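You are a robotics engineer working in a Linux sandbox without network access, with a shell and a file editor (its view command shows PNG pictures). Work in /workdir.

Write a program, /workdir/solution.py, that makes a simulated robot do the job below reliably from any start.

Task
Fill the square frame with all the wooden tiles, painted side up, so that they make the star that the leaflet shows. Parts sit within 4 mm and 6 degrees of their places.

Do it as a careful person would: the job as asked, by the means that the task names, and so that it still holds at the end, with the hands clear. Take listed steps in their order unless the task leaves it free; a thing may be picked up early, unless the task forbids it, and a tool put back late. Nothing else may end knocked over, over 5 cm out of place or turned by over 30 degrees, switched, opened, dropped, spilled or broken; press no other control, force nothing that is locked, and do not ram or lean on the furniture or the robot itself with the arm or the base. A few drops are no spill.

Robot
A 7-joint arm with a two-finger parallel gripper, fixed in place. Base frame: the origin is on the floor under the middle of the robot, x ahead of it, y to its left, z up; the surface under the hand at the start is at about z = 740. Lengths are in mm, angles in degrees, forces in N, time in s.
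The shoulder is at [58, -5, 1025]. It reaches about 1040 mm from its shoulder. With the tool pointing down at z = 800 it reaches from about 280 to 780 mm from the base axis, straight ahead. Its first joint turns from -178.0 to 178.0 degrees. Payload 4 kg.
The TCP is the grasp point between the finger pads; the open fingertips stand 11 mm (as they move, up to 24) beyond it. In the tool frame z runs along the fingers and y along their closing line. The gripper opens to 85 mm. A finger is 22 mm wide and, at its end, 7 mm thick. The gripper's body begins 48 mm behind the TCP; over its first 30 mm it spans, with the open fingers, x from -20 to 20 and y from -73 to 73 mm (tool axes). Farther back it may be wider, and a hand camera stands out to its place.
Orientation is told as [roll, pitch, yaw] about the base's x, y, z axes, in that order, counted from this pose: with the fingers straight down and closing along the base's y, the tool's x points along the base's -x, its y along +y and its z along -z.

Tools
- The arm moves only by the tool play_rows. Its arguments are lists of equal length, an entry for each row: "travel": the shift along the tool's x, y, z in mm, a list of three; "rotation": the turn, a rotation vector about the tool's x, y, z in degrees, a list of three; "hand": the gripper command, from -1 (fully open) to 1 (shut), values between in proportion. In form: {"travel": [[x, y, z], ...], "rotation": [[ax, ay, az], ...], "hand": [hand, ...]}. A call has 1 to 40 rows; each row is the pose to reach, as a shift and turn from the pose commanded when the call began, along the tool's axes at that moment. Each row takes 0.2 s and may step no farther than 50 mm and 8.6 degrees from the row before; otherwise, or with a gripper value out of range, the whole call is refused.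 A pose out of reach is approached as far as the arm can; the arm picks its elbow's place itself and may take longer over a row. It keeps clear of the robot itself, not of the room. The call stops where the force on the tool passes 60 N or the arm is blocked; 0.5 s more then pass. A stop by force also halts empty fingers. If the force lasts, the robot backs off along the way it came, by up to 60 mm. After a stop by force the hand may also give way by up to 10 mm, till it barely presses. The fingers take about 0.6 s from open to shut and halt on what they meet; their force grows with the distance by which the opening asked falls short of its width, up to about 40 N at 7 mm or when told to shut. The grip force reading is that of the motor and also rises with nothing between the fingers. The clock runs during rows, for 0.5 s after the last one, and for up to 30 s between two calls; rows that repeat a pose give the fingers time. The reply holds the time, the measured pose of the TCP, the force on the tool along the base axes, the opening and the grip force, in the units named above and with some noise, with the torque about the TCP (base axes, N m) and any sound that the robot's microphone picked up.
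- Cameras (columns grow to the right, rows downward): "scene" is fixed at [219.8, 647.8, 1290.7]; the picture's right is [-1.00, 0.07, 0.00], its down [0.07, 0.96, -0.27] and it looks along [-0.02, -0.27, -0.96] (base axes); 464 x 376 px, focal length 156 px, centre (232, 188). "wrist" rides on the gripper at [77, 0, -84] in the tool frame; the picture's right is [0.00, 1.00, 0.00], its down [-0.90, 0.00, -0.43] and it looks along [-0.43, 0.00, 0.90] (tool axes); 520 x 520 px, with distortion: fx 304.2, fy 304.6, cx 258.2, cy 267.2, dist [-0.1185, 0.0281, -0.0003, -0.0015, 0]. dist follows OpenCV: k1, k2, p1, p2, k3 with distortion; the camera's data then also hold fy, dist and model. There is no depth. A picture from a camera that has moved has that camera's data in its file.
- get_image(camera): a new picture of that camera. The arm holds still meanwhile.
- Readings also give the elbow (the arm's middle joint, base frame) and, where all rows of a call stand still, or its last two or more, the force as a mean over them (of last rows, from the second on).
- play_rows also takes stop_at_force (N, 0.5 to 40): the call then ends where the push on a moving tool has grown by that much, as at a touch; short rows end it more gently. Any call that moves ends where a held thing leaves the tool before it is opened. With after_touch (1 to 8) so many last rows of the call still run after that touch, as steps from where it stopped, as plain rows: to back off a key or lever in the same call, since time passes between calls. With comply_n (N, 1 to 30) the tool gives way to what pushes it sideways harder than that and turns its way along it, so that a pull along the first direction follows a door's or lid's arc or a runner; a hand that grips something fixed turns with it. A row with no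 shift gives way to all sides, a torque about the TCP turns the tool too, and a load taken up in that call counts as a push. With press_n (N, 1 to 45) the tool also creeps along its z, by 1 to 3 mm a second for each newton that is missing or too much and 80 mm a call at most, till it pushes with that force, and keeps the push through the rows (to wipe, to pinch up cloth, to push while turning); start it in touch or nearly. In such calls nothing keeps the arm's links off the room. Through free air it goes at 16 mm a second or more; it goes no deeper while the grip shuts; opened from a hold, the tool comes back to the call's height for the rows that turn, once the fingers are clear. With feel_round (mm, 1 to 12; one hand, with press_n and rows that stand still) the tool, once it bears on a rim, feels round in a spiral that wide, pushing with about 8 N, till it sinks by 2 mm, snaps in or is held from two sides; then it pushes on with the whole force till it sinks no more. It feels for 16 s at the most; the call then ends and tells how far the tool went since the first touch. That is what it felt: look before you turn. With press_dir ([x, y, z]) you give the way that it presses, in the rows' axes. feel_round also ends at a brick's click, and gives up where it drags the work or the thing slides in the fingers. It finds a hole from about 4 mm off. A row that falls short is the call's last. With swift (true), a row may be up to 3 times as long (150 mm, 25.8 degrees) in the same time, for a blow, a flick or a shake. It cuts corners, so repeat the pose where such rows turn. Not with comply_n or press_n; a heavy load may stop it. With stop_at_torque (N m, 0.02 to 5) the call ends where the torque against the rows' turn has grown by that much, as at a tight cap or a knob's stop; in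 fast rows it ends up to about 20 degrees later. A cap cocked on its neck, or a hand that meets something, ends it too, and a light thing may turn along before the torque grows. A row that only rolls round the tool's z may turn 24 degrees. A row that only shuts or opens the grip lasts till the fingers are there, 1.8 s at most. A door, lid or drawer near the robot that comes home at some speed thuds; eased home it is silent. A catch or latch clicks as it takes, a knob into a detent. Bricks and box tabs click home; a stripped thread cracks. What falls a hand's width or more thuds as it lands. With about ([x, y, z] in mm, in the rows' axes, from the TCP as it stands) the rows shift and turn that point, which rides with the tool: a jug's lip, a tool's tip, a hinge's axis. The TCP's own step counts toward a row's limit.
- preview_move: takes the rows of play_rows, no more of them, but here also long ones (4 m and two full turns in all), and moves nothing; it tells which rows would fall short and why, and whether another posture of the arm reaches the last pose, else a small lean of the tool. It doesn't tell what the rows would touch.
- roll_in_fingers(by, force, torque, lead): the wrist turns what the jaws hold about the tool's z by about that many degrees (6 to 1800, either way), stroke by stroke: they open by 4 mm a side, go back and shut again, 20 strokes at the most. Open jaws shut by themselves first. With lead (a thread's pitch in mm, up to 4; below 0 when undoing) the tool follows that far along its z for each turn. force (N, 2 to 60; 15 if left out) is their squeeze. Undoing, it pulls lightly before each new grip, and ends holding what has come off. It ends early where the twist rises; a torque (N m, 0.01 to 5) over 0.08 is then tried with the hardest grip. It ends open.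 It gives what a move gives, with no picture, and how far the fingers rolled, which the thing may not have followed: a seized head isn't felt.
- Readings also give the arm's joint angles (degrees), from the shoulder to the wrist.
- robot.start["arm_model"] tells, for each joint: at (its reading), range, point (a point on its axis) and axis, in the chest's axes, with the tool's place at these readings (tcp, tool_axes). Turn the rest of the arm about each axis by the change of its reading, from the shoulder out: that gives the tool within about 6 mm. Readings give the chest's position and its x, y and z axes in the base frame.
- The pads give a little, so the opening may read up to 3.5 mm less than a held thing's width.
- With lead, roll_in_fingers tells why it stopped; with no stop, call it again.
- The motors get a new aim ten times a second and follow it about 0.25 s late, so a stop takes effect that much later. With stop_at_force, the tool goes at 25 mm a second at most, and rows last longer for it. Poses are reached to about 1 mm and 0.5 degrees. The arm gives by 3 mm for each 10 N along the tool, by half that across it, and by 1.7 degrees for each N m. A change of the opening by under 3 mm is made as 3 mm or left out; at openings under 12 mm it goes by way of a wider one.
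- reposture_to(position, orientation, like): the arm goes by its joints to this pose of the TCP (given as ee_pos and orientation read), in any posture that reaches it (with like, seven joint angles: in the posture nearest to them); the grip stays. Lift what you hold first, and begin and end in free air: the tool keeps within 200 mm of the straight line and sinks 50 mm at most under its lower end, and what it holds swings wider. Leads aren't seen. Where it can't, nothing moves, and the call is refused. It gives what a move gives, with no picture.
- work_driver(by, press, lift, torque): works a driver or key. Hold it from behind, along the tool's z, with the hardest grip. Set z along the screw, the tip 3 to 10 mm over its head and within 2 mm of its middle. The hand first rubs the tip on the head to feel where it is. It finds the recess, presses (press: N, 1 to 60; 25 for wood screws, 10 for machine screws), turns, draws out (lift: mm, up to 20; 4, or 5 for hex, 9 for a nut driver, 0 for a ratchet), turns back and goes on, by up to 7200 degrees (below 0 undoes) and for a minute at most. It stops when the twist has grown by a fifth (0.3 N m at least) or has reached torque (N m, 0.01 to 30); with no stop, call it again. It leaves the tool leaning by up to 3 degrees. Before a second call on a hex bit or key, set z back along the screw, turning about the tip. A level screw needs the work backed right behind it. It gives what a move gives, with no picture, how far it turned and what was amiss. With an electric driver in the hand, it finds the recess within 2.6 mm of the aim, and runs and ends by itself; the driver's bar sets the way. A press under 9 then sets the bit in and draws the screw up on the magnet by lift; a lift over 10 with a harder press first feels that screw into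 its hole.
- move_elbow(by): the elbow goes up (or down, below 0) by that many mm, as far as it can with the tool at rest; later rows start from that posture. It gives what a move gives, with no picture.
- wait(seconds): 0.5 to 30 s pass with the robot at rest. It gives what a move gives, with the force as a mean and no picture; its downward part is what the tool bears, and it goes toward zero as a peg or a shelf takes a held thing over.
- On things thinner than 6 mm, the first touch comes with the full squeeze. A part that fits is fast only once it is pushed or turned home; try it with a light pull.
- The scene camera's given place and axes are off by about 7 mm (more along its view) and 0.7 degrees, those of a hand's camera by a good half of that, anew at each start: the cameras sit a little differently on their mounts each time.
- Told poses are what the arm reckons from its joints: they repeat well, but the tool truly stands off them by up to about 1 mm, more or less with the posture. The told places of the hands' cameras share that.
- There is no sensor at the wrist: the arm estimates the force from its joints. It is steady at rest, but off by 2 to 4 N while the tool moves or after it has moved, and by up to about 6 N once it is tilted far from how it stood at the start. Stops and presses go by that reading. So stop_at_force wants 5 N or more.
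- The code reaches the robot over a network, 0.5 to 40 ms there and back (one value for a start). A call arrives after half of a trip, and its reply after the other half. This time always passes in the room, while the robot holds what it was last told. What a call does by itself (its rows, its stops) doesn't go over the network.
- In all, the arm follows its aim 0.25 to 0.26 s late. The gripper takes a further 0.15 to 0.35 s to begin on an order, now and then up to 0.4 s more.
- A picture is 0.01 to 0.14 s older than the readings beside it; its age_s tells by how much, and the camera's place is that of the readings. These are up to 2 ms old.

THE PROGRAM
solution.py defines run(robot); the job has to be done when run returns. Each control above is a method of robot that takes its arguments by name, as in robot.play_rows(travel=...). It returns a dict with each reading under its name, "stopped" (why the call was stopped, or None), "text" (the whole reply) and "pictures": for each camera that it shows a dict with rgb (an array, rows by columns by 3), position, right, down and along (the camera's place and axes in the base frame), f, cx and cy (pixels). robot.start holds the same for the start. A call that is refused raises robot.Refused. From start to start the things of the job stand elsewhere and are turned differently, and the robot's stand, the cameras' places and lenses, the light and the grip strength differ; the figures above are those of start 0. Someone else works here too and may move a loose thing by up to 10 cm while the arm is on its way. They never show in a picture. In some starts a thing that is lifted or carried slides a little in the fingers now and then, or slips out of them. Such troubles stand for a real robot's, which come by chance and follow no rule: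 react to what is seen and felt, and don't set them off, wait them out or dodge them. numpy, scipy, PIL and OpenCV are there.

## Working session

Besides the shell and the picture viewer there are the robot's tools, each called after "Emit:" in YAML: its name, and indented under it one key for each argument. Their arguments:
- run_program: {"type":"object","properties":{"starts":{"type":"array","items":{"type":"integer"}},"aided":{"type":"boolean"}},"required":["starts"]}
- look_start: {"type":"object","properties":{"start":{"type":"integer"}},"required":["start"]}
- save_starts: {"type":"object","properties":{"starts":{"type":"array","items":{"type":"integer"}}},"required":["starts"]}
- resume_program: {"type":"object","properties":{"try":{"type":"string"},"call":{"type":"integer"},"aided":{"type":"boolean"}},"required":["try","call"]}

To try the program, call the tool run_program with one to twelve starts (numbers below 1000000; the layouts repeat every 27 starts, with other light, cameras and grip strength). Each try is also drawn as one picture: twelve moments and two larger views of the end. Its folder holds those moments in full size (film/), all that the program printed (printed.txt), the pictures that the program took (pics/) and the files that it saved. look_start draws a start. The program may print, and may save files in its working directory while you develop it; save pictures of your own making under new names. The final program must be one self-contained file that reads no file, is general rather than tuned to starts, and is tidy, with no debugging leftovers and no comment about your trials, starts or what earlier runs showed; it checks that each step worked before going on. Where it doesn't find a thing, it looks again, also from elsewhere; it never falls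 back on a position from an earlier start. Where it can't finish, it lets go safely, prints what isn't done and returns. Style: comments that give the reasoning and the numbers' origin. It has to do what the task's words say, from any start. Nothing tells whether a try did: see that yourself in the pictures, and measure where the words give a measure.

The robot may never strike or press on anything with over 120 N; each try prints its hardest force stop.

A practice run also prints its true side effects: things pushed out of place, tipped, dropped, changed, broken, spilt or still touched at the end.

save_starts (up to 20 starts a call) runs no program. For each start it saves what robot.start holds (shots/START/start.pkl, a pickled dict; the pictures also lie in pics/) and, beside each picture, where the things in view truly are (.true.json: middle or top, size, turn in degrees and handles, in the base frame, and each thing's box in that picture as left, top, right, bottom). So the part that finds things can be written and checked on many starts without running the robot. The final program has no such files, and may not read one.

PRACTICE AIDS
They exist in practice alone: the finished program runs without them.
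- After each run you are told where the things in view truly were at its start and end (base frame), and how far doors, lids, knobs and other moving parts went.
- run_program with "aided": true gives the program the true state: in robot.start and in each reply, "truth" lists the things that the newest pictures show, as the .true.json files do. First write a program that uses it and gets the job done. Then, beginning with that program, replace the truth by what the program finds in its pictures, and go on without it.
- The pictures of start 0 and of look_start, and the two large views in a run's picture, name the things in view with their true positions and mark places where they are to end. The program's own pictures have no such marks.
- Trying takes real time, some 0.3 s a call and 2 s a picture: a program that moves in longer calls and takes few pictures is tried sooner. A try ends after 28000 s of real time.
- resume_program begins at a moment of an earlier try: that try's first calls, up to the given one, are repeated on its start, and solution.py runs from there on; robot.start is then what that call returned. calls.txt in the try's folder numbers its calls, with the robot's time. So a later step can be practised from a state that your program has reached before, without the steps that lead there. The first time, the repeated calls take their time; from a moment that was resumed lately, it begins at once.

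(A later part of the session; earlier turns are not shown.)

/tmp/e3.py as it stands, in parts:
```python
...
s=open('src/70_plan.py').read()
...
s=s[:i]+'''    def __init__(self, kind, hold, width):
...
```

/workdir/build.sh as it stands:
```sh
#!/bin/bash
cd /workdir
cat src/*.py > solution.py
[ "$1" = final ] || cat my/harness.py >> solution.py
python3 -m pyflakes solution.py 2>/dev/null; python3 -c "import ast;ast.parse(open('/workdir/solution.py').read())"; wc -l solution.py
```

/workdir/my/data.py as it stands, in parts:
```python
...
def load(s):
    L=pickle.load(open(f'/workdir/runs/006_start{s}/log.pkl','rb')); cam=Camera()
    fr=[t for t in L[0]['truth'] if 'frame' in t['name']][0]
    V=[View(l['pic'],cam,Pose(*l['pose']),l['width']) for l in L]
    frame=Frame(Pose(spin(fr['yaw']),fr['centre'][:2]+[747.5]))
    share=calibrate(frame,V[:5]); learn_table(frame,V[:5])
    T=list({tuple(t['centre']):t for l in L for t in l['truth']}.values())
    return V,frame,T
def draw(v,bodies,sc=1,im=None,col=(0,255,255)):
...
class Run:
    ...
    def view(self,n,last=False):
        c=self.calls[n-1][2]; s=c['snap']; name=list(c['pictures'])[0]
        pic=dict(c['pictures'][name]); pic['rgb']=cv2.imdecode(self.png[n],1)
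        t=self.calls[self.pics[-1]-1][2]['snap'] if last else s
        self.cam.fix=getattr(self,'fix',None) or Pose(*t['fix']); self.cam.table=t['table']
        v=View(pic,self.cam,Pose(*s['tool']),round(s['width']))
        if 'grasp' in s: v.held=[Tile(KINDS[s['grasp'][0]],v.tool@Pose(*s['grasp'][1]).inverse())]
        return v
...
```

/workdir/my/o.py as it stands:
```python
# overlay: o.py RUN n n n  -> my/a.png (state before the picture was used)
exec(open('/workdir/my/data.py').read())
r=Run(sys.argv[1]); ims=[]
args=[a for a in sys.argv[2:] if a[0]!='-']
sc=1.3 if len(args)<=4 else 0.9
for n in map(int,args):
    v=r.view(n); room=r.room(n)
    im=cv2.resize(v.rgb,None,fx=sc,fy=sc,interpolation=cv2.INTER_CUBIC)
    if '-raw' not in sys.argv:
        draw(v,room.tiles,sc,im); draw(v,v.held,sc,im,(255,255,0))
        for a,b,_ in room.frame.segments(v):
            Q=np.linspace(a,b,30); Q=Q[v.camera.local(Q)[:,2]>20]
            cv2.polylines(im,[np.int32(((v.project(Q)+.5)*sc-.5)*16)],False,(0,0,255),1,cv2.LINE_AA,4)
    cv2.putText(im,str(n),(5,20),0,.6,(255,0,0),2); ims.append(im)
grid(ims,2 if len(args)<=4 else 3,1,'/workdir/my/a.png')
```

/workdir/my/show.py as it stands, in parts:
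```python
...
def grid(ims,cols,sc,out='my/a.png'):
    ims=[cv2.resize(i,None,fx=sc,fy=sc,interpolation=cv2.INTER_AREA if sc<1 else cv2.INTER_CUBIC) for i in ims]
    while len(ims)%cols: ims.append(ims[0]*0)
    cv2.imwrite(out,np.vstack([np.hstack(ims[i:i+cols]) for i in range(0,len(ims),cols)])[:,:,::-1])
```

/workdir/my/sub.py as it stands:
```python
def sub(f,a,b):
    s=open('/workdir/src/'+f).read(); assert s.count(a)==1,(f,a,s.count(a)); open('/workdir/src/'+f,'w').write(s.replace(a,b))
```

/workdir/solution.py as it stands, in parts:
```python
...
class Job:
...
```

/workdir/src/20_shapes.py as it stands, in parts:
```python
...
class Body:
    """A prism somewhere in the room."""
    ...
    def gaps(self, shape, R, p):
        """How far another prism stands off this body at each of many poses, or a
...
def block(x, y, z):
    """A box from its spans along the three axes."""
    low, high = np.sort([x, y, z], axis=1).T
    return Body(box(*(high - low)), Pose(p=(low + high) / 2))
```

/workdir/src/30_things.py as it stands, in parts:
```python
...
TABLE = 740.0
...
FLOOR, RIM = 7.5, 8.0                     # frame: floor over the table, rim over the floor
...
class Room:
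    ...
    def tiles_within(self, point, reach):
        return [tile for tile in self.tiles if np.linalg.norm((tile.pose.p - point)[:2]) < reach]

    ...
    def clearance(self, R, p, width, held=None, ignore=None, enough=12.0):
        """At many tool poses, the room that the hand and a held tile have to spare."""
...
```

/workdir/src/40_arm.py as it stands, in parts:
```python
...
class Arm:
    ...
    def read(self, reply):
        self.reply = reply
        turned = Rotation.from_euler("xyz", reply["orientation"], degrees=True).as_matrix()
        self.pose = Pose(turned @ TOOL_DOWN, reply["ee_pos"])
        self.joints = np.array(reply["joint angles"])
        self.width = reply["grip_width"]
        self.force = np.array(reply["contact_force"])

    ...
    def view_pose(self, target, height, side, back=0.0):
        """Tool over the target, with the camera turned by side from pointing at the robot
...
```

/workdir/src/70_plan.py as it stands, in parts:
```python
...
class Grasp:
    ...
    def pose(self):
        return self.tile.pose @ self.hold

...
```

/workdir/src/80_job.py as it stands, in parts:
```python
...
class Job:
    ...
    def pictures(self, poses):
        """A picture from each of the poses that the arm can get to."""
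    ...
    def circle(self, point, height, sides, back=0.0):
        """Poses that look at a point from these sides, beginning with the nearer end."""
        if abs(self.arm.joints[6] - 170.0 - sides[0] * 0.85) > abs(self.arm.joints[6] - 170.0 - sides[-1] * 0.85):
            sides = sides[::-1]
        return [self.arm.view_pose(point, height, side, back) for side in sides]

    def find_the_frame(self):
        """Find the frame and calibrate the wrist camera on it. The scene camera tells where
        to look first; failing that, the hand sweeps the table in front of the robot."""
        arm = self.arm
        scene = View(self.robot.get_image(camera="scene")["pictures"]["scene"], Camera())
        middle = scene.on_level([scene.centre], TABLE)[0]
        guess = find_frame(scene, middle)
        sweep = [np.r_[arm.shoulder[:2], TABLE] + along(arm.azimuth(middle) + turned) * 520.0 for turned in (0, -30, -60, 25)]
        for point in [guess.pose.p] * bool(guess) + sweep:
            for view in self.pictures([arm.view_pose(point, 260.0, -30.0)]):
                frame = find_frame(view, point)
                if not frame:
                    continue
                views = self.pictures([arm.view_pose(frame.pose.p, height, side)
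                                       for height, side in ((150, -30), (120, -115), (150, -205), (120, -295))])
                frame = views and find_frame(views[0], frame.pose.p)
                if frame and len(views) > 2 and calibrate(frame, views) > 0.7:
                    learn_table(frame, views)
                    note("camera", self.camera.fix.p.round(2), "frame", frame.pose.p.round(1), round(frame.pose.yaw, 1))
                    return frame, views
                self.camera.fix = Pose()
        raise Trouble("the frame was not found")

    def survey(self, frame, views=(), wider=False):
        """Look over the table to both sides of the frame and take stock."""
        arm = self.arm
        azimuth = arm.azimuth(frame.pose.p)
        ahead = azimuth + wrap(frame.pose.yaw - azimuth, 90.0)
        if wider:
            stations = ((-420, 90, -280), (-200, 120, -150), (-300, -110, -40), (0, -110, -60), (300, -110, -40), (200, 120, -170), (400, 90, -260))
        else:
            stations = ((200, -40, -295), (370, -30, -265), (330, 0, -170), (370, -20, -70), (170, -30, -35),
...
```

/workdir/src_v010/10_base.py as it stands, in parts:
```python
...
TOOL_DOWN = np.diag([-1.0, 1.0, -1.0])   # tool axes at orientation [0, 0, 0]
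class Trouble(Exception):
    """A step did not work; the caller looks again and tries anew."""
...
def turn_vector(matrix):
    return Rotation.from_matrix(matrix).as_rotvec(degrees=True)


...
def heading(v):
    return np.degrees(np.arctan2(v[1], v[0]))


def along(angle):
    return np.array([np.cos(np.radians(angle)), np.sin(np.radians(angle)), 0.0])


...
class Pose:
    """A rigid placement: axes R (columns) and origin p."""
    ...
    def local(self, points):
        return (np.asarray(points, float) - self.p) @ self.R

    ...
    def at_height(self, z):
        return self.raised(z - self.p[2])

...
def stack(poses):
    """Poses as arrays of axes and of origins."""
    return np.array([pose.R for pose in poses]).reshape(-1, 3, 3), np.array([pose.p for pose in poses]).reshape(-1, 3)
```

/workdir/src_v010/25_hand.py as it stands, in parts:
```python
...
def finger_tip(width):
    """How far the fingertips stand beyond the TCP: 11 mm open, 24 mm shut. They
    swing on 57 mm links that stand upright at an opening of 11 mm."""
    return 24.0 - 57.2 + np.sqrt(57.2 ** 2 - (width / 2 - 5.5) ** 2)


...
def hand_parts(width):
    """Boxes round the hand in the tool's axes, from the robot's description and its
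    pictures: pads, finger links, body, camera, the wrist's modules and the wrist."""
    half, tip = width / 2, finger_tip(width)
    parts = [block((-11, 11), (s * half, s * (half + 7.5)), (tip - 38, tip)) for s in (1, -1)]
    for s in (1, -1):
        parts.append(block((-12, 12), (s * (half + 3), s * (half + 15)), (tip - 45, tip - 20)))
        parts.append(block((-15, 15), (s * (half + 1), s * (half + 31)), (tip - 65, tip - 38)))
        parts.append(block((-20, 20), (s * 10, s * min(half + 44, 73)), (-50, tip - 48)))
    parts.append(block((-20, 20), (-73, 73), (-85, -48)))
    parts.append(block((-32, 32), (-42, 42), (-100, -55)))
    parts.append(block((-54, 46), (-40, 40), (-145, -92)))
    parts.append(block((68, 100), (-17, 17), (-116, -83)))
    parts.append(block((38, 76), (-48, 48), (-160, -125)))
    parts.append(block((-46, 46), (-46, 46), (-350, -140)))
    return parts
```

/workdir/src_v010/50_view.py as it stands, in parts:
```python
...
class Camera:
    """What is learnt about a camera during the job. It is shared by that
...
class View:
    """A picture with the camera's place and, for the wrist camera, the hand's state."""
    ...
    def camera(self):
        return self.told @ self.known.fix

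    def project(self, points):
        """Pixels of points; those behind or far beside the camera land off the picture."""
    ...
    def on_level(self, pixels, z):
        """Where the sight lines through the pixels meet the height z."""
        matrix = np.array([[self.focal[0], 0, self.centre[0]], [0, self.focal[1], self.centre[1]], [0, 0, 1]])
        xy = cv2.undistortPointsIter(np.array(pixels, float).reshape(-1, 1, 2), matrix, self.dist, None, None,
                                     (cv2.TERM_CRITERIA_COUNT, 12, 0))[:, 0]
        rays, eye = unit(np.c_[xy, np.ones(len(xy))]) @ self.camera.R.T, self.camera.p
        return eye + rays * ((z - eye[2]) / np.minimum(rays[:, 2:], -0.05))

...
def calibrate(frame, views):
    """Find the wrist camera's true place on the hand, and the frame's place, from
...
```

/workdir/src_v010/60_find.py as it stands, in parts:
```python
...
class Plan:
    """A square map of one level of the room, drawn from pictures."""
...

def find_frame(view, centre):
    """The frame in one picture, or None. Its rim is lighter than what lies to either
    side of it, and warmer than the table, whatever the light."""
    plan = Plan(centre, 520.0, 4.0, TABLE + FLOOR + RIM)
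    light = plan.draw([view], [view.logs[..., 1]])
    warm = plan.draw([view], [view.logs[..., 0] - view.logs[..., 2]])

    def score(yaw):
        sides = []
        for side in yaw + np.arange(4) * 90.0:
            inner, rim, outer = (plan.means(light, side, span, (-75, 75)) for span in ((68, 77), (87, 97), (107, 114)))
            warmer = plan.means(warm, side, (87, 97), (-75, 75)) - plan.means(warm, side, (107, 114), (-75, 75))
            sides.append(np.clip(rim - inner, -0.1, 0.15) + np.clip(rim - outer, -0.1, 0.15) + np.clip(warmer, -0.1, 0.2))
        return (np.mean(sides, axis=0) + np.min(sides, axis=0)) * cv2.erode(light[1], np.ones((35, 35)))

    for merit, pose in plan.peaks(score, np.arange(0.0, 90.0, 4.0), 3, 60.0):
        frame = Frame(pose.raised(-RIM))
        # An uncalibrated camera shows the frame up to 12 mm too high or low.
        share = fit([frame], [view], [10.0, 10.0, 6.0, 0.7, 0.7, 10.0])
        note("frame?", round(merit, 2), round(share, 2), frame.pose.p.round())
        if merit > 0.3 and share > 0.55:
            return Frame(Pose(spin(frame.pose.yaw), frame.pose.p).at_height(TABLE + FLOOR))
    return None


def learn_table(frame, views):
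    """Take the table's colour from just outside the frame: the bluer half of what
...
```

View /workdir/my/b.png

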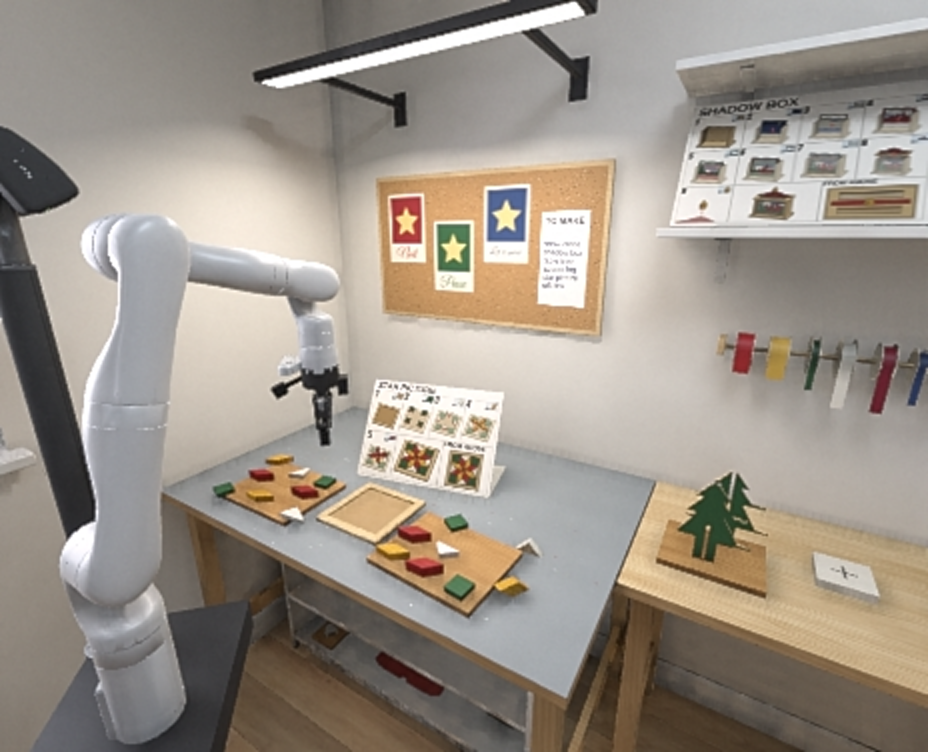

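Emit:
save_starts:
  starts: [200,201,202,203,204,205,206,207,208,209,210,211,212,213,214,215,216,217,218,219]

```text
shots/200: start.pkl, pics/000_scene.true.json, pics/000_wrist.true.json
shots/201: start.pkl, pics/000_scene.true.json, pics/000_wrist.true.json
shots/202: start.pkl, pics/000_scene.true.json, pics/000_wrist.true.json
shots/203: start.pkl, pics/000_scene.true.json, pics/000_wrist.true.json
shots/204: start.pkl, pics/000_scene.true.json, pics/000_wrist.true.json
shots/205: start.pkl, pics/000_scene.true.json, pics/000_wrist.true.json
shots/206: start.pkl, pics/000_scene.true.json, pics/000_wrist.true.json
shots/207: start.pkl, pics/000_scene.true.json, pics/000_wrist.true.json
shots/208: start.pkl, pics/000_scene.true.json, pics/000_wrist.true.json
shots/209: start.pkl, pics/000_scene.true.json, pics/000_wrist.true.json
shots/210: start.pkl, pics/000_scene.true.json, pics/000_wrist.true.json
shots/211: start.pkl, pics/000_scene.true.json, pics/000_wrist.true.json
shots/212: start.pkl, pics/000_scene.true.json, pics/000_wrist.true.json
shots/213: start.pkl, pics/000_scene.true.json, pics/000_wrist.true.json
shots/214: start.pkl, pics/000_scene.true.json, pics/000_wrist.true.json
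shots/215: start.pkl, pics/000_scene.true.json, pics/000_wrist.true.json
shots/216: start.pkl, pics/000_scene.true.json, pics/000_wrist.true.json
shots/217: start.pkl, pics/000_scene.true.json, pics/000_wrist.true.json
shots/218: start.pkl, pics/000_scene.true.json, pics/000_wrist.true.json
shots/219: start.pkl, pics/000_scene.true.json, pics/000_wrist.true.json
```

Emit:
save_starts:
  starts: [220,221,222,223,224,225,226,227,228,229,230,231,232,233,234,235,236,237,238,85]

```text
shots/220: start.pkl, pics/000_scene.true.json, pics/000_wrist.true.json
shots/221: start.pkl, pics/000_scene.true.json, pics/000_wrist.true.json
shots/222: start.pkl, pics/000_scene.true.json, pics/000_wrist.true.json
shots/223: start.pkl, pics/000_scene.true.json, pics/000_wrist.true.json
shots/224: start.pkl, pics/000_scene.true.json, pics/000_wrist.true.json
shots/225: start.pkl, pics/000_scene.true.json, pics/000_wrist.true.json
shots/226: start.pkl, pics/000_scene.true.json, pics/000_wrist.true.json
shots/227: start.pkl, pics/000_scene.true.json, pics/000_wrist.true.json
shots/228: start.pkl, pics/000_scene.true.json, pics/000_wrist.true.json
shots/229: start.pkl, pics/000_scene.true.json, pics/000_wrist.true.json
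shots/230: start.pkl, pics/000_scene.true.json, pics/000_wrist.true.json
shots/231: start.pkl, pics/000_scene.true.json, pics/000_wrist.true.json
shots/232: start.pkl, pics/000_scene.true.json, pics/000_wrist.true.json
shots/233: start.pkl, pics/000_scene.true.json, pics/000_wrist.true.json
shots/234: start.pkl, pics/000_scene.true.json, pics/000_wrist.true.json
shots/235: start.pkl, pics/000_scene.true.json, pics/000_wrist.true.json
shots/236: start.pkl, pics/000_scene.true.json, pics/000_wrist.true.json
shots/237: start.pkl, pics/000_scene.true.json, pics/000_wrist.true.json
shots/238: start.pkl, pics/000_scene.true.json, pics/000_wrist.true.json
shots/85: start.pkl, pics/000_scene.true.json, pics/000_wrist.true.json
```

```bash
cd /workdir; cat > /tmp/e1.py <<'E'
exec(open('/workdir/my/data.py').read())
note=lambda *a:None
ims=[]
for f in sorted(glob.glob('/workdir/shots/*/start.pkl'),key=lambda f:int(f.split('/')[3])):
    n=int(f.split('/')[3]); s=pickle.load(open(f,'rb')); pic=s['pictures']['scene']
    T=json.load(open(f'/workdir/shots/{n}/pics/000_scene.true.json')); T=T if isinstance(T,list) else T['things']
    fr=[t for t in T if 'frame' in t['name']]
    c=np.array(fr[0].get('centre',fr[0].get('middle'))) if fr else None
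    p=np.array(s['ee_pos']); v=View(pic,Camera())
    centre=np.r_[np.array([58,-5])*0+along(heading(p))[:2]*600,TABLE]
    g=find_frame(v,centre)
    print(n,n%27,np.round(pic['position']),np.round(pic['along'],2),round(pic['f']),'| az %.0f r %.0f'%(heading(p),np.hypot(*p[:2])),'frame', c is not None and 'az %.0f r %.0f'%(heading(c),np.hypot(*c[:2])), 'err',g and c is not None and np.round(np.linalg.norm((g.pose.p-c)[:2]),1))
    if pic['along'][2]>-0.9: ims.append(pic['rgb'])
print(len(ims))
grid(ims[:12],4,1,'/workdir/my/a.png')
E
python3 /tmp/e1.py
```

```text
0 0 [ 220.  648. 1291.] [-0.02 -0.27 -0.96] 156 | az 7 r 544 frame az 58 r 593 err 10.1
1 1 [ 223.  500. 1450.] [ 0.39  0.01 -0.92] 167 | az 11 r 462 frame az 47 r 677 err 4.7
2 2 [  53.  501. 1291.] [ 0.41  0.08 -0.91] 156 | az -4 r 543 frame az 48 r 629 err 64.7
3 3 [ 400.  648. 1451.] [-0.01 -0.26 -0.97] 198 | az 81 r 376 frame az 44 r 639 err 13.1
4 4 [ 400. -644. 1454.] [ 0.05  0.78 -0.62] 206 | az 55 r 460 frame az 48 r 629 err 26.0
5 5 [ 397.  647. 1451.] [-0.38 -0.36 -0.85] 182 | az 98 r 460 frame az 57 r 600 err 12.4
6 6 [ 400.  648. 1291.] [-0.04 -0.27 -0.96] 156 | az 60 r 460 frame az 43 r 628 err 9.9
7 7 [  56.  650. 1293.] [ 0.69  0.02 -0.73] 160 | az 27 r 543 frame az 44 r 630 err 8.1
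8 8 [  51.  497. 1451.] [ 0.18 -0.37 -0.91] 159 | az 16 r 453 frame az 41 r 572 err 19.2
9 9 [  53.  501. 1451.] [ 0.4   0.1  -0.91] 184 | az 35 r 508 frame az 56 r 520 err 1.6
10 10 [ 401.  648. 1451.] [ 0.08 -0.26 -0.96] 181 | az 58 r 460 frame az 43 r 678 err 6.0
11 11 [ 398.  498. 1290.] [-0.23 -0.28 -0.93] 178 | az 66 r 425 frame az 52 r 683 err 11.9
12 12 [ 400.  647. 1451.] [-0.06 -0.33 -0.94] 174 | az 61 r 460 frame az 43 r 628 err 8.1
13 13 [ 219.  648. 1291.] [-0.17 -0.24 -0.95] 156 | az 95 r 460 frame az 59 r 580 err 6.1
14 14 [ 218.  646. 1452.] [-0.23 -0.54 -0.81] 159 | az 17 r 544 frame az 48 r 529 err 8.9
15 15 [ 397.  498. 1290.] [-0.36 -0.21 -0.91] 200 | az 67 r 439 frame az 53 r 583 err 5.3
16 16 [  51.  647. 1451.] [ 0.16 -0.39 -0.91] 176 | az 23 r 476 frame az 48 r 579 err 19.3
17 17 [  53.  499. 1450.] [ 0.39 -0.15 -0.91] 186 | az 12 r 468 frame az 53 r 583 err 5.1
18 18 [ 219.  647. 1291.] [-0.07 -0.36 -0.93] 156 | az 22 r 460 frame az 55 r 574 err 9.2
19 19 [ 399.  648. 1290.] [-0.07 -0.3  -0.95] 175 | az 73 r 460 frame az 47 r 641 err 7.8
20 20 [ 221.  499. 1450.] [ 0.15 -0.07 -0.99] 165 | az 47 r 420 frame az 56 r 646 err 10.9
21 21 [ 224.  497. 1452.] [ 0.43 -0.33 -0.84] 208 | az 13 r 459 frame az 18 r 593 err 13.4
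22 22 [  54.  650. 1291.] [ 0.54 -0.04 -0.84] 167 | az 38 r 443 frame az 48 r 641 err 3.7
23 23 [ 399.  498. 1291.] [-0.09 -0.25 -0.96] 166 | az 42 r 460 frame az 47 r 632 err 11.8
24 24 [  53.  502. 1451.] [ 0.4   0.27 -0.88] 156 | az 14 r 474 frame az 48 r 601 err 13.0
25 25 [ 398.  647. 1450.] [-0.21 -0.37 -0.9 ] 221 | az 71 r 460 frame az 54 r 547 err 16.0
26 26 [ 398.  499. 1291.] [-0.27 -0.08 -0.96] 156 | az 70 r 492 frame az 57 r 641 err 16.2
27 0 [ 398.  647. 1451.] [-0.2  -0.32 -0.92] 241 | az 57 r 460 frame az 58 r 593 err 9.5
28 1 [ 399.  647. 1290.] [-0.13 -0.38 -0.92] 156 | az 49 r 496 frame az 47 r 677 err 4.4
29 2 [  51.  648. 1291.] [ 0.09 -0.27 -0.96] 156 | az 66 r 376 frame az 48 r 629 err 7.5
30 3 [  53.  648. 1451.] [ 0.38 -0.19 -0.91] 224 | az 74 r 450 frame az 44 r 639 err 8.5
31 4 [ 219.  647. 1451.] [-0.11 -0.31 -0.94] 214 | az 87 r 460 frame az 48 r 629 err 10.5
85 4 [ 402. -642. 1456.] [ 0.24  0.93 -0.29] 232 | az 43 r 458 frame az 48 r 629 err 16.6
200 11 [  54.  650. 1290.] [ 0.51  0.03 -0.86] 156 | az 19 r 472 frame az 52 r 683 err 5.3
201 12 [  54.  647. 1452.] [ 0.44 -0.34 -0.83] 180 | az 10 r 459 frame az 43 r 628 err 18.0
202 13 [ 398.  500. 1451.] [-0.28 -0.04 -0.96] 183 | az 37 r 436 frame az 59 r 580 err 12.5
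203 14 [ 398.  647. 1292.] [-0.29 -0.41 -0.86] 172 | az -2 r 543 frame az 48 r 529 err 1.4
204 15 [  53.  650. 1450.] [ 0.39 -0.01 -0.92] 202 | az 75 r 446 frame az 53 r 583 err 7.2
205 16 [ 221.  498. 1451.] [ 0.09 -0.26 -0.96] 156 | az 20 r 460 frame az 48 r 579 err 4.1
206 17 [  51.  647. 1290.] [ 0.16 -0.33 -0.93] 156 | az 43 r 460 frame az 53 r 583 err 8.1
207 18 [ 221.  500. 1290.] [ 0.18 -0.   -0.98] 156 | az 26 r 433 frame az 55 r 574 err 3.2
208 19 [ 398. -495. 1452.] [-0.24  0.65 -0.72] 203 | az 65 r 459 frame az 47 r 641 err 16.2
209 20 [  51.  647. 1451.] [ 0.07 -0.37 -0.93] 174 | az 86 r 376 frame az 56 r 646 err 4.7
210 21 [  54.  647. 1452.] [ 0.44 -0.37 -0.82] 178 | az 9 r 460 frame az 18 r 593 err 6.0
211 22 [ 397.  498. 1450.] [-0.35 -0.21 -0.91] 165 | az 79 r 460 frame az 48 r 641 err 13.8
212 23 [ 221.  500. 1450.] [ 0.15 -0.06 -0.99] 158 | az 16 r 460 frame az 47 r 632 err 2.5
213 24 [ 399.  647. 1291.] [-0.09 -0.32 -0.94] 178 | az 87 r 460 frame az 48 r 601 err 9.7
214 25 [  53.  500. 1290.] [ 0.33  0.03 -0.94] 156 | az 39 r 513 frame az 54 r 547 err 8.3
215 26 [ 401. -493. 1455.] [ 0.1   0.88 -0.46] 194 | az 17 r 427 frame az 57 r 641 err 21.2
216 0 [  52.  648. 1451.] [ 0.25 -0.27 -0.93] 174 | az 28 r 544 frame az 58 r 593 err 7.9
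217 1 [ 222.  649. 1450.] [ 0.22 -0.14 -0.96] 215 | az 67 r 460 frame az 47 r 677 err 11.5
218 2 [ 221.  647. 1451.] [ 0.09 -0.36 -0.93] 180 | az 27 r 544 frame az 48 r 629 err 10.9
219 3 [ 398.  648. 1291.] [-0.31 -0.19 -0.93] 156 | az 32 r 544 frame az 44 r 639 err 10.6
220 4 [ 399.  648. 1291.] [-0.14 -0.31 -0.94] 156 | az 78 r 376 frame az 48 r 629 err 15.0
221 5 [ 217.  648. 1290.] [-0.37 -0.22 -0.9 ] 156 | az 16 r 482 frame az 57 r 600 err 5.1
222 6 [ 222.  648. 1291.] [ 0.22 -0.27 -0.94] 175 | az 61 r 499 frame az 43 r 628 err 5.6
223 7 [  52.  648. 1451.] [ 0.27 -0.19 -0.95] 200 | az 66 r 460 frame az 44 r 630 err 11.1
224 8 [ 219.  648. 1291.] [-0.1  -0.2  -0.98] 156 | az 77 r 459 frame az 41 r 572 err 7.3
225 9 [ 397.  646. 1292.] [-0.38 -0.55 -0.74] 185 | az 66 r 376 frame az 56 r 520 err 9.4
226 10 [ 221.  500. 1290.] [ 0.14 -0.02 -0.99] 156 | az 41 r 450 frame az 43 r 678 err 5.4
227 11 [  53.  502. 1450.] [ 0.38  0.25 -0.89] 162 | az 24 r 523 frame az 52 r 683 err 4.5
228 12 [ 399.  498. 1451.] [-0.14 -0.31 -0.94] 181 | az 10 r 460 frame az 43 r 628 err 11.4
229 13 [ 397.  647. 1292.] [-0.37 -0.4  -0.84] 223 | az 78 r 460 frame az 59 r 580 err 6.1
230 14 [  55.  500. 1452.] [ 0.57 -0.01 -0.82] 156 | az 2 r 460 frame az 48 r 529 err 6.4
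231 15 [  54.  649. 1450.] [ 0.45 -0.17 -0.87] 183 | az 38 r 460 frame az 53 r 583 err 9.6
232 16 [ 397.  497. 1291.] [-0.33 -0.34 -0.88] 182 | az 82 r 454 frame az 48 r 579 err 10.2
233 17 [ 402. -643. 1454.] [ 0.2   0.85 -0.49] 206 | az 56 r 460 frame az 53 r 583 err 10.5
234 18 [ 221.  649. 1451.] [ 0.13 -0.16 -0.98] 206 | az 48 r 460 frame az 55 r 574 err 12.6
235 19 [ 220.  500. 1289.] [ 0.01 -0.02 -1.  ] 156 | az 22 r 460 frame az 47 r 641 err 7.7
236 20 [  51.  648. 1451.] [ 0.13 -0.3  -0.94] 189 | az 44 r 471 frame az 56 r 646 err 17.1
237 21 [ 224.  498. 1452.] [ 0.5  -0.27 -0.82] 212 | az -13 r 544 frame az 18 r 593 err 2.9
238 22 [  52.  648. 1450.] [ 0.25 -0.25 -0.93] 222 | az 79 r 460 frame az 48 r 641 err 17.2
22
```

```bash
cd /workdir; python3 my/o.py 015_start102 145 193 151 153; python3 - <<'E'
exec(open('my/data.py').read())
r=Run('015_start102')
for n in (147,195): print(r.calls[n-1][2]['text'][400:], r.calls[n-1][2]['stopped'])
room=r.room(151)
for t in room.tiles_within(np.array([530,-140,760]),130): print(t.kind.name,t.pose.p,t.tilt,t.pose.yaw)
for n in (147,195):
    c=r.calls[n-1][2]; P=Pose(Rotation.from_euler('xyz',c['orientation'],degrees=True).as_matrix()@TOOL_DOWN,c['ee_pos'])
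    print(room.clearance(*stack([P]),82))
    for k,part in enumerate(hand_parts(82)):
        print(k,[round(float(t.gaps(part.shape,*stack([P@part.pose]))[0]),1) for t in room.tiles_within(np.array([530,-140,760]),130)])
E
```

```text
0.0], [0.0, 0.0, 1.0]]
stopped in row 13: the force on the tool changed by as much as was asked; the commanded pose now lies on the row's line, as far along as the tool got stopped in row 13: the force on the tool changed by as much as was asked; the commanded pose now lies on the row's line, as far along as the tool got
0.0], [0.0, 0.0, 1.0]]
stopped in row 13: the force on the tool changed by as much as was asked; the commanded pose now lies on the row's line, as far along as the tool got stopped in row 13: the force on the tool changed by as much as was asked; the commanded pose now lies on the row's line, as far along as the tool got
red diamond [517.51 -48.72 769.5 ] 2.9575586669421963e-06 -60.38678906756325
yellow diamond [ 541.5  -231.97  766.5 ] 0.0 -63.41402030585343
white triangle [ 529.41 -139.96  764.  ] 4.094554566467037e-06 -173.68200706952746
red diamond [ 473.52 -113.73  769.5 ] 0.0 -55.75734894167322
[4.79]
0 [94.3, 11.4, 8.8, 44.4]
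1 [4.8, 93.6, 8.2, 36.0]
2 [97.5, 18.5, 23.8, 44.9]
3 [95.7, 36.3, 41.8, 41.3]
4 [63.8, 46.3, 51.8, 40.9]
5 [13.7, 96.6, 24.7, 35.3]
6 [31.7, 94.6, 42.6, 32.1]
7 [41.7, 62.6, 52.1, 41.1]
8 [53.4, 57.9, 63.5, 52.5]
9 [60.4, 65.2, 70.5, 59.5]
10 [97.4, 102.3, 107.5, 96.5]
11 [88.4, 105.8, 99.5, 110.7]
12 [130.4, 137.8, 141.0, 129.5]
13 [145.4, 150.2, 155.5, 144.5]
[5.8]
0 [95.3, 11.1, 9.8, 36.9]
1 [5.8, 92.7, 7.2, 36.5]
2 [98.3, 22.1, 25.5, 39.9]
3 [96.4, 36.8, 42.8, 39.7]
4 [64.4, 46.4, 51.4, 49.7]
5 [12.0, 95.7, 25.2, 39.9]
6 [30.0, 93.7, 42.4, 40.7]
7 [40.0, 62.2, 51.5, 50.0]
8 [51.7, 57.8, 63.1, 61.4]
9 [58.7, 70.6, 70.1, 68.4]
10 [95.7, 107.3, 107.1, 105.4]
11 [86.7, 103.4, 98.1, 129.1]
12 [128.7, 138.2, 140.1, 138.4]
13 [143.7, 153.3, 155.1, 153.4]
```

View /workdir/my/a.png

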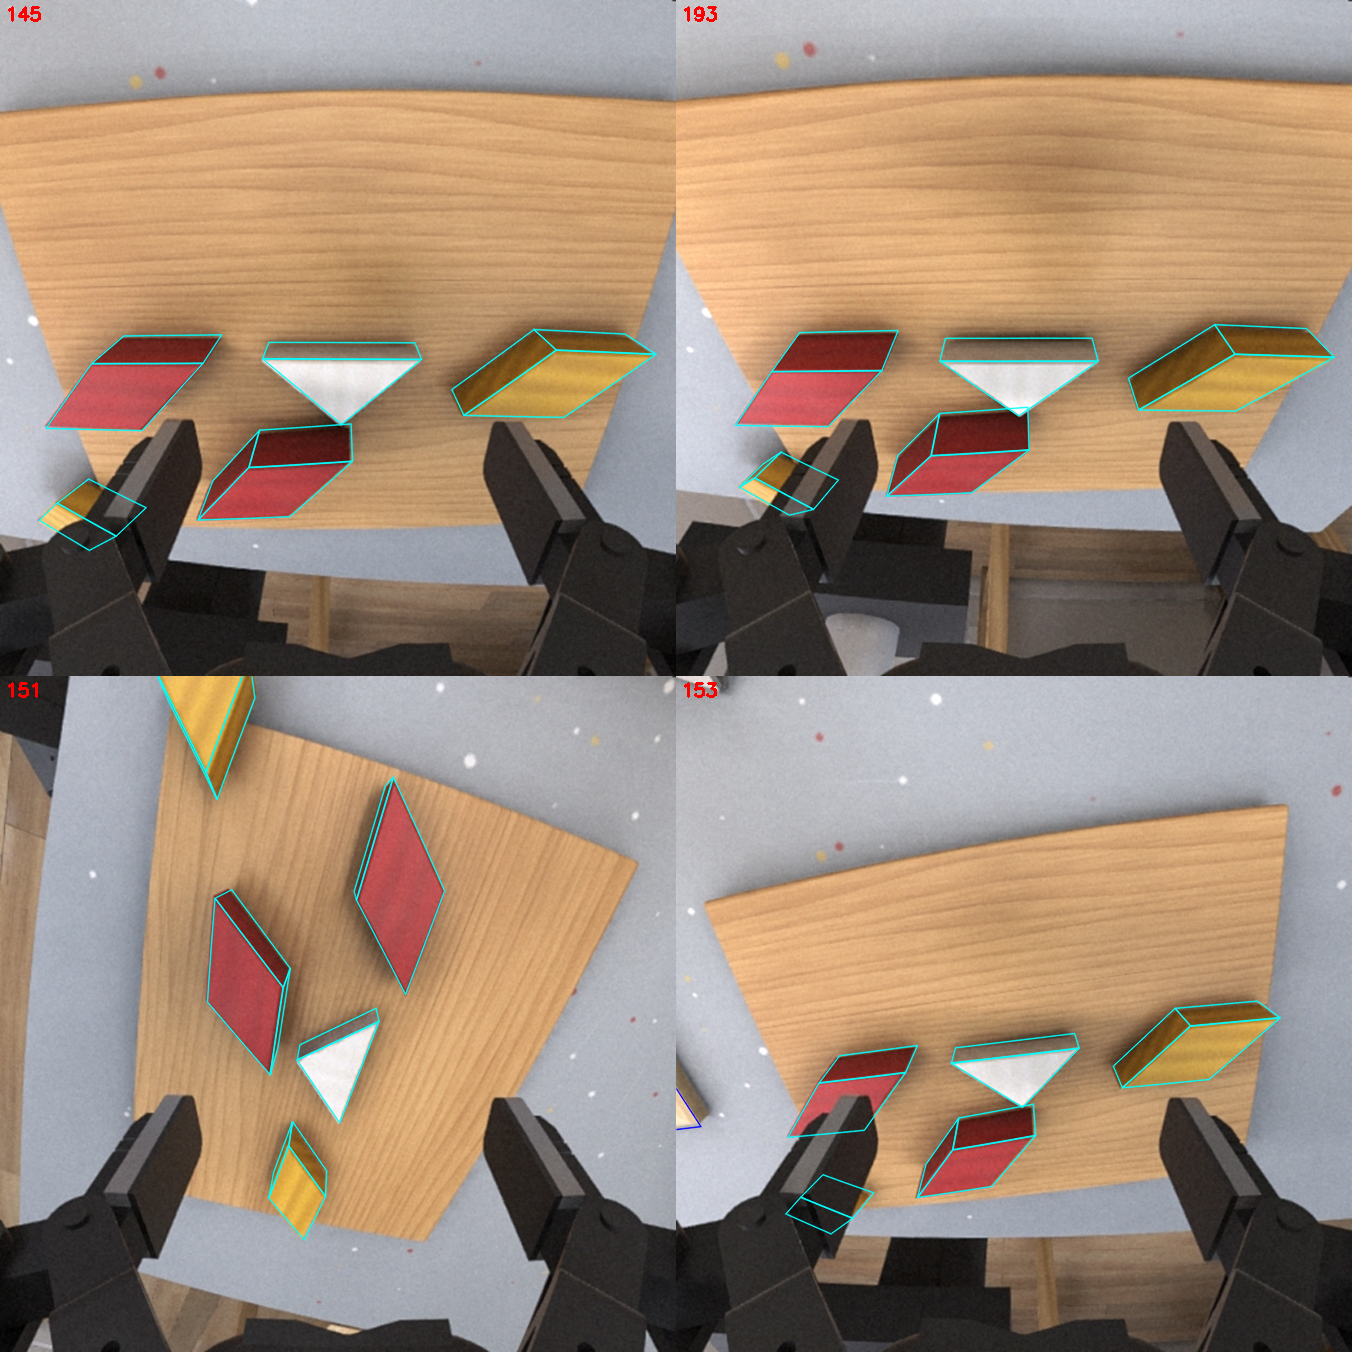

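```bash
cd /workdir; python3 - <<'E'
exec(open('my/data.py').read())
r=Run('015_start102'); ims=[]
v=r.view(145); sc=5
for k in (0,1):
    im=cv2.resize(np.uint8(255*(v.rgb/255.)**0.5),None,fx=sc,fy=sc,interpolation=cv2.INTER_CUBIC)
    if k:
        w=82.2; half,tip=w/2,finger_tip(w)
        draw(v,[Body(p.shape,v.tool@p.pose) for p in (hand_parts(82)[1],hand_parts(82)[5])],sc,im)
        for d in (5,10,15,20,25):
            for o in (7.5,10,12.5,15):
                for x,c in ((7,(255,0,0)),):
                    P=(v.project(v.tool([x,-(half+o),tip-d]))+.5)*sc-.5
                    cv2.circle(im,tuple(np.int32(P)),2,c,-1)
    ims.append(im[310*sc:450*sc,50*sc:180*sc])
grid(ims,2,1,'my/a.png')
E
```

```text
(no output)
```

View /workdir/my/a.png

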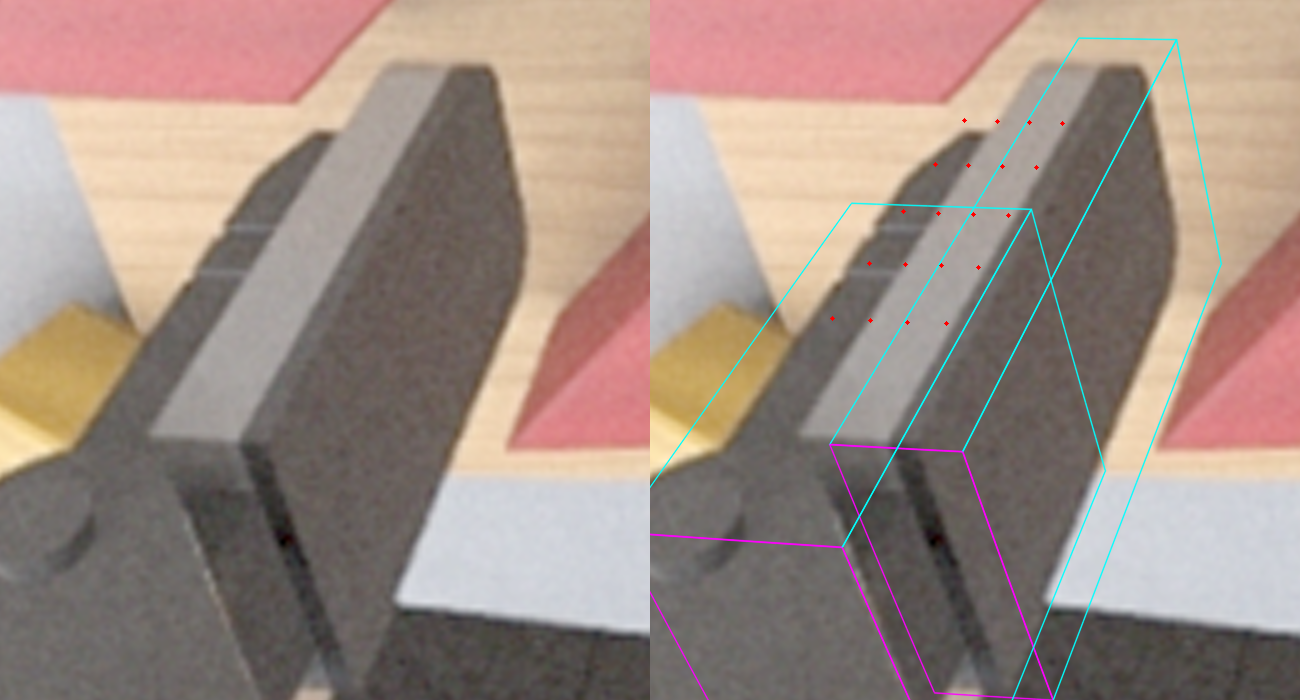

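```bash
cd /workdir; python3 - <<'E'
exec(open('my/data.py').read())
ims=[]
for name,n in (('015_start102',145),('015_start103',34),('015_start96',None)):
    r=Run(name); n=n or r.pics[20]
    v=r.view(n); sc=4; w=r.calls[n-1][2]['snap']['width']; print(w,v.known.fix.p,turn_vector(v.known.fix.R))
    im=cv2.resize(np.uint8(255*(v.rgb/255.)**0.5),None,fx=sc,fy=sc,interpolation=cv2.INTER_CUBIC)
    draw(v,[Body(p.shape,v.tool@p.pose) for p in (hand_parts(w)[0],hand_parts(w)[1])],sc,im)
    ims.append(np.hstack([im[310*sc:430*sc,60*sc:190*sc],im[310*sc:430*sc,340*sc:470*sc]]))
cv2.imwrite('my/a.png',np.vstack(ims)[...,::-1])
E
```

```text
85.0 [-1.06 -0.37  5.29] [-0.13 -0.5   0.06]
85.2 [-1.43  0.53 -5.4 ] [0.08 0.3  0.14]
46.4 [ 0.35 -2.78  0.83] [ 0.16  0.11 -0.01]
```

View /workdir/my/a.png

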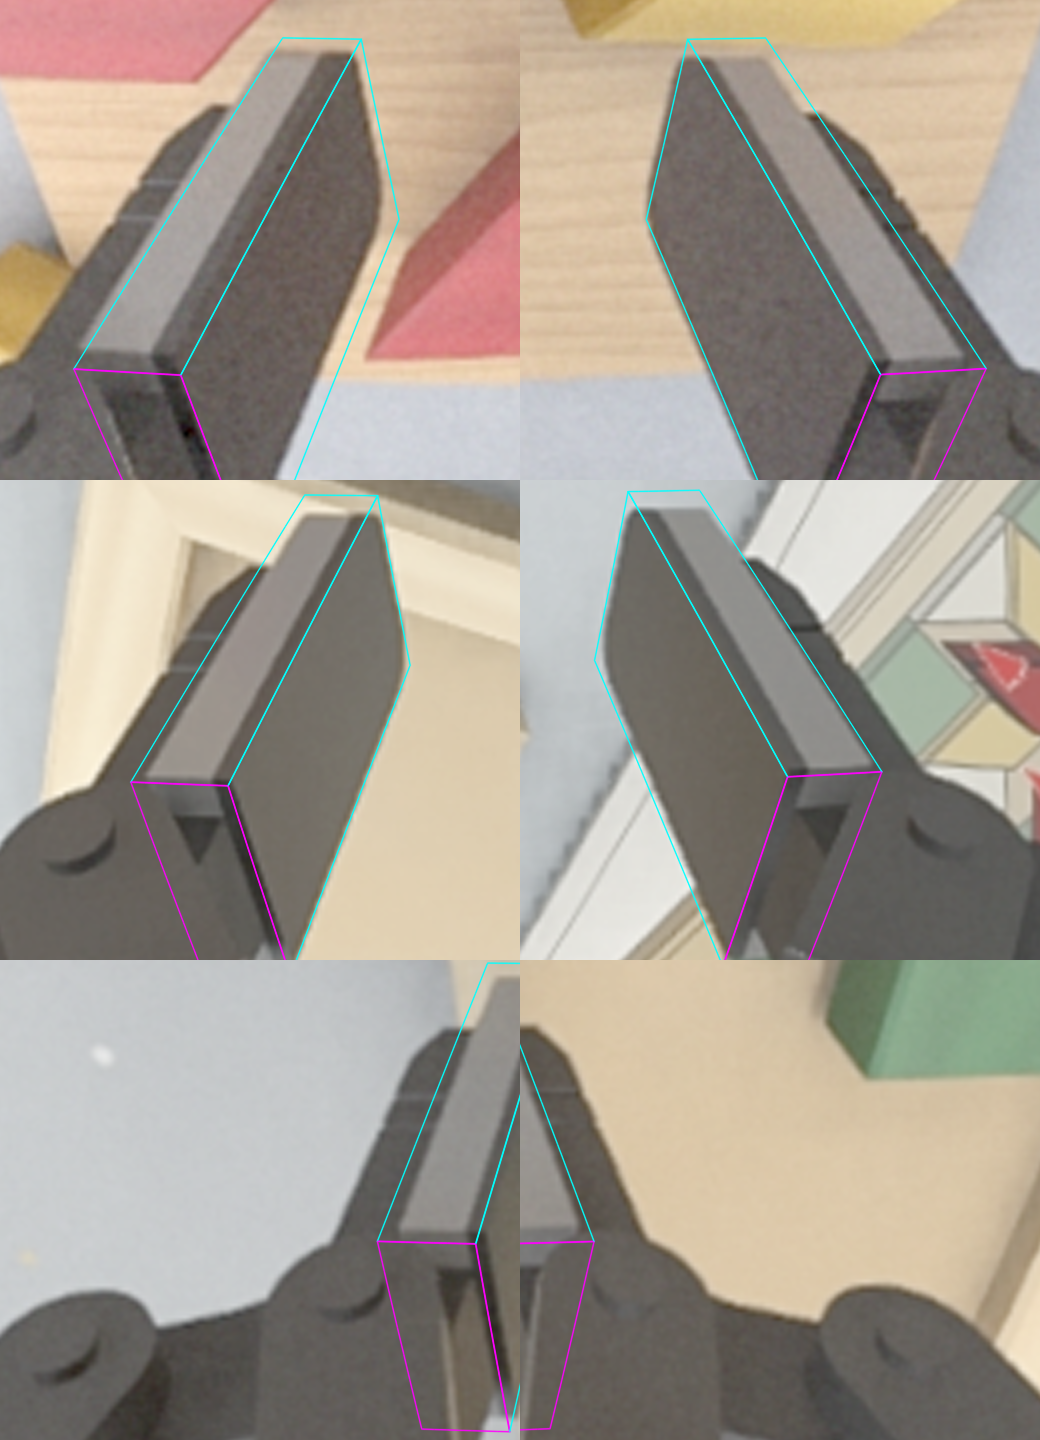

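```bash
cd /workdir; python3 - <<'E'
exec(open('my/data.py').read())
r=Run('015_start103'); v=r.view(34)
px=np.array([(125.5,331.2),(120,332.5),(111.2,340),(106.2,349.2),(101.2,358.7),(84.2,386.2),(136,319),(96.5,385)])-.4
P=v.tool.local(v.on_level(px,700)); eye=v.tool.local(v.camera.p)
for x in (5,7,9,11):
    Q=eye+(P-eye)*((x-eye[0])/(P[:,0]-eye[0]))[:,None]
    print(x,[(round(-q[1]-42.6,1),round(finger_tip(85.2)-q[2],1)) for q in Q])
E
```

```text
5 [(np.float64(11.7), np.float64(3.7)), (np.float64(13.7), np.float64(4.6)), (np.float64(15.3), np.float64(9.4)), (np.float64(14.9), np.float64(14.8)), (np.float64(14.5), np.float64(19.9)), (np.float64(14.4), np.float64(32.9)), (np.float64(10.4), np.float64(-4.9)), (np.float64(10.6), np.float64(32.2))]
7 [(np.float64(10.3), np.float64(6.3)), (np.float64(12.2), np.float64(7.2)), (np.float64(13.8), np.float64(11.8)), (np.float64(13.4), np.float64(17.1)), (np.float64(13.0), np.float64(22.1)), (np.float64(12.9), np.float64(34.8)), (np.float64(9.0), np.float64(-2.0)), (np.float64(9.2), np.float64(34.1))]
9 [(np.float64(8.9), np.float64(8.9)), (np.float64(10.7), np.float64(9.8)), (np.float64(12.2), np.float64(14.3)), (np.float64(11.9), np.float64(19.4)), (np.float64(11.5), np.float64(24.3)), (np.float64(11.4), np.float64(36.6)), (np.float64(7.6), np.float64(0.8)), (np.float64(7.8), np.float64(35.9))]
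11 [(np.float64(7.4), np.float64(11.6)), (np.float64(9.2), np.float64(12.4)), (np.float64(10.7), np.float64(16.8)), (np.float64(10.4), np.float64(21.7)), (np.float64(10.0), np.float64(26.5)), (np.float64(9.9), np.float64(38.4)), (np.float64(6.2), np.float64(3.7)), (np.float64(6.4), np.float64(37.8))]
```

```bash
cd /workdir; python3 - <<'E'
exec(open('my/sub.py').read())
sub('25_hand.py','''block((-12, 12), (s * (half + 3), s * (half + 15)), (tip - 45, tip - 20))''','''block((-9, 9), (s * (half + 3), s * (half + 13.5)), (tip - 45, tip - 8))''')
sub('60_find.py','''def find_frame(view, centre):
    """The frame in one picture, or None. Its rim is lighter than what lies to either
    side of it, and warmer than the table, whatever the light."""
    plan = Plan(centre, 520.0, 4.0, TABLE + FLOOR + RIM)
''','''def find_frame(view, centre, reach=400.0):
    """The frame in one picture, within reach of a point; or None. Its rim is lighter than
    what lies to either side of it, and warmer than the table, whatever the light."""
    plan = Plan(centre, reach + 150.0, 4.0, TABLE + FLOOR + RIM)
    within = np.linalg.norm((plan.points - centre)[..., :2], axis=2) < reach
''')
sub('60_find.py','''* cv2.erode(light[1], np.ones((35, 35)))''','''* cv2.erode(light[1], np.ones((35, 35))) * within''')
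s=open('src/80_job.py').read()
a=s.index('    def find_the_frame(self):'); b=s.index('    def survey(self')
s=s[:a]+'''    def glances(self):
        """Pictures that may show the frame: the scene camera's, then the wrist camera's all round."""
        yield View(self.robot.get_image(camera="scene")["pictures"]["scene"], Camera())
        for side in range(-30, -331, -60):
            yield from self.pictures([self.arm.view_pose(self.arm.rest_pose.at_height(TABLE).p, 330.0, side)])

    def find_the_frame(self):
        """Find the frame from afar, make sure of it from above, and calibrate the wrist camera on it."""
        arm = self.arm
        for glance in self.glances():
            frame = find_frame(glance, arm.shoulder, arm.REACH + 40.0)
            views = frame and self.pictures([arm.view_pose(frame.pose.p, 260.0, -30.0)])
            frame = views and find_frame(views[0], frame.pose.p)
            views = frame and self.pictures([arm.view_pose(frame.pose.p, height, side)
                                             for height, side in ((150, -30), (120, -115), (150, -205), (120, -295))])
            frame = views and find_frame(views[0], frame.pose.p)
            if frame and len(views) > 2 and calibrate(frame, views) > 0.7:
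                learn_table(frame, views)
                note("camera", self.camera.fix.p.round(2), "frame", frame.pose.p.round(1), round(frame.pose.yaw, 1))
                return frame, views
            self.camera.fix = Pose()
        raise Trouble("the frame was not found")

'''+s[b:]
open('src/80_job.py','w').write(s)
E
sed -i 's/g=find_frame(v,centre)/t0=time.time(); g=find_frame(v,np.array([58,-5,1025.]),758.); print("%.1f"%(time.time()-t0),end=" ")/' /tmp/e1.py; python3 /tmp/e1.py | awk '{printf "%s:%s(%s) ",$2,$NF,$1}'; grep -n "find_frame(" src/*.py
```

```text
Still running in the background as job /tmp/bash_jobs.1000/51ea18456b5c (pid 5987).
```

```bash
cd /workdir; J=/tmp/bash_jobs.1000/51ea18456b5c; cat $J/rc 2>/dev/null; cat $J/stdout; cat $J/stderr | tail; ps aux | grep e1.py | head -3
```

```text
0
0:10.1(8.4) 1:4.7(8.9) 2:3.5(8.9) 3:13.1(8.4) 4:26.0(8.6) 5:12.4(8.8) 6:9.9(8.7) 7:8.0(8.7) 8:19.1(8.1) 9:1.6(9.9) 10:6.0(10.5) 11:11.9(9.9) 12:8.1(9.6) 13:6.1(9.5) 14:8.9(9.0) 15:5.3(8.7) 16:19.2(8.5) 17:5.1(9.2) 18:9.2(8.7) 19:7.8(8.8) 20:10.9(8.8) 21:13.4(8.6) 22:3.7(9.1) 23:11.8(9.6) 24:13.0(9.4) 25:16.0(9.3) 26:16.2(8.9) 27:9.4(9.1) 28:4.4(8.8) 29:7.5(8.9) 30:8.5(9.0) 31:10.5(9.2) 85:17.0(9.0) 200:5.3(8.9) 201:18.0(8.8) 202:12.5(8.5) 203:1.4(8.5) 204:7.2(9.5) 205:4.2(9.5) 206:8.2(9.1) 207:3.2(9.0) 208:16.0(9.0) 209:4.7(8.8) 210:6.0(8.4) 211:13.8(8.8) 212:2.5(9.0) 213:9.7(8.8) 214:8.3(8.9) 215:21.5(9.0) 216:8.0(9.3) 217:11.5(9.1) 218:10.9(9.0) 219:10.6(9.1) 220:14.9(9.1) 221:5.1(8.6) 222:5.6(8.7) 223:11.1(9.3) 224:7.3(9.8) 225:9.4(9.5) 226:5.4(10.1) 227:4.4(9.6) 228:11.4(9.9) 229:6.1(9.8) 230:6.4(9.8) 231:9.6(9.7) 232:10.2(9.9) 233:10.7(9.8) 234:12.6(9.8) 235:7.8(9.7) 236:17.1(9.7) 237:2.9(9.5) 238:17.2(9.2) :22(22) src/60_find.py:45:def find_frame(view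, centre, reach=400.0):
src/80_job.py:70:            frame = find_frame(glance, arm.shoulder, arm.REACH + 40.0)
src/80_job.py:72:            frame = views and find_frame(views[0], frame.pose.p)
src/80_job.py:75:            frame = views and find_frame(views[0], frame.pose.p)
src/80_job.py:125:            self.refind_frame()
src/80_job.py:132:    def refind_frame(self):
src/80_job.py:137:                found = find_frame(view, room.frame.pose.p)
src/80_job.py:244:                self.refind_frame()
agent     6130  0.0  0.0   4320  2640 ?        S    19:39   0:00 grep e1.py
```

```bash
cd /workdir; ./build.sh; cat >> solution.py <<'E'
_gl = Job.glances
def _glances(self):
    g = _gl(self); next(g)
    yield from g
Job.glances = _glances
E
```

```text
1922 solution.py
```

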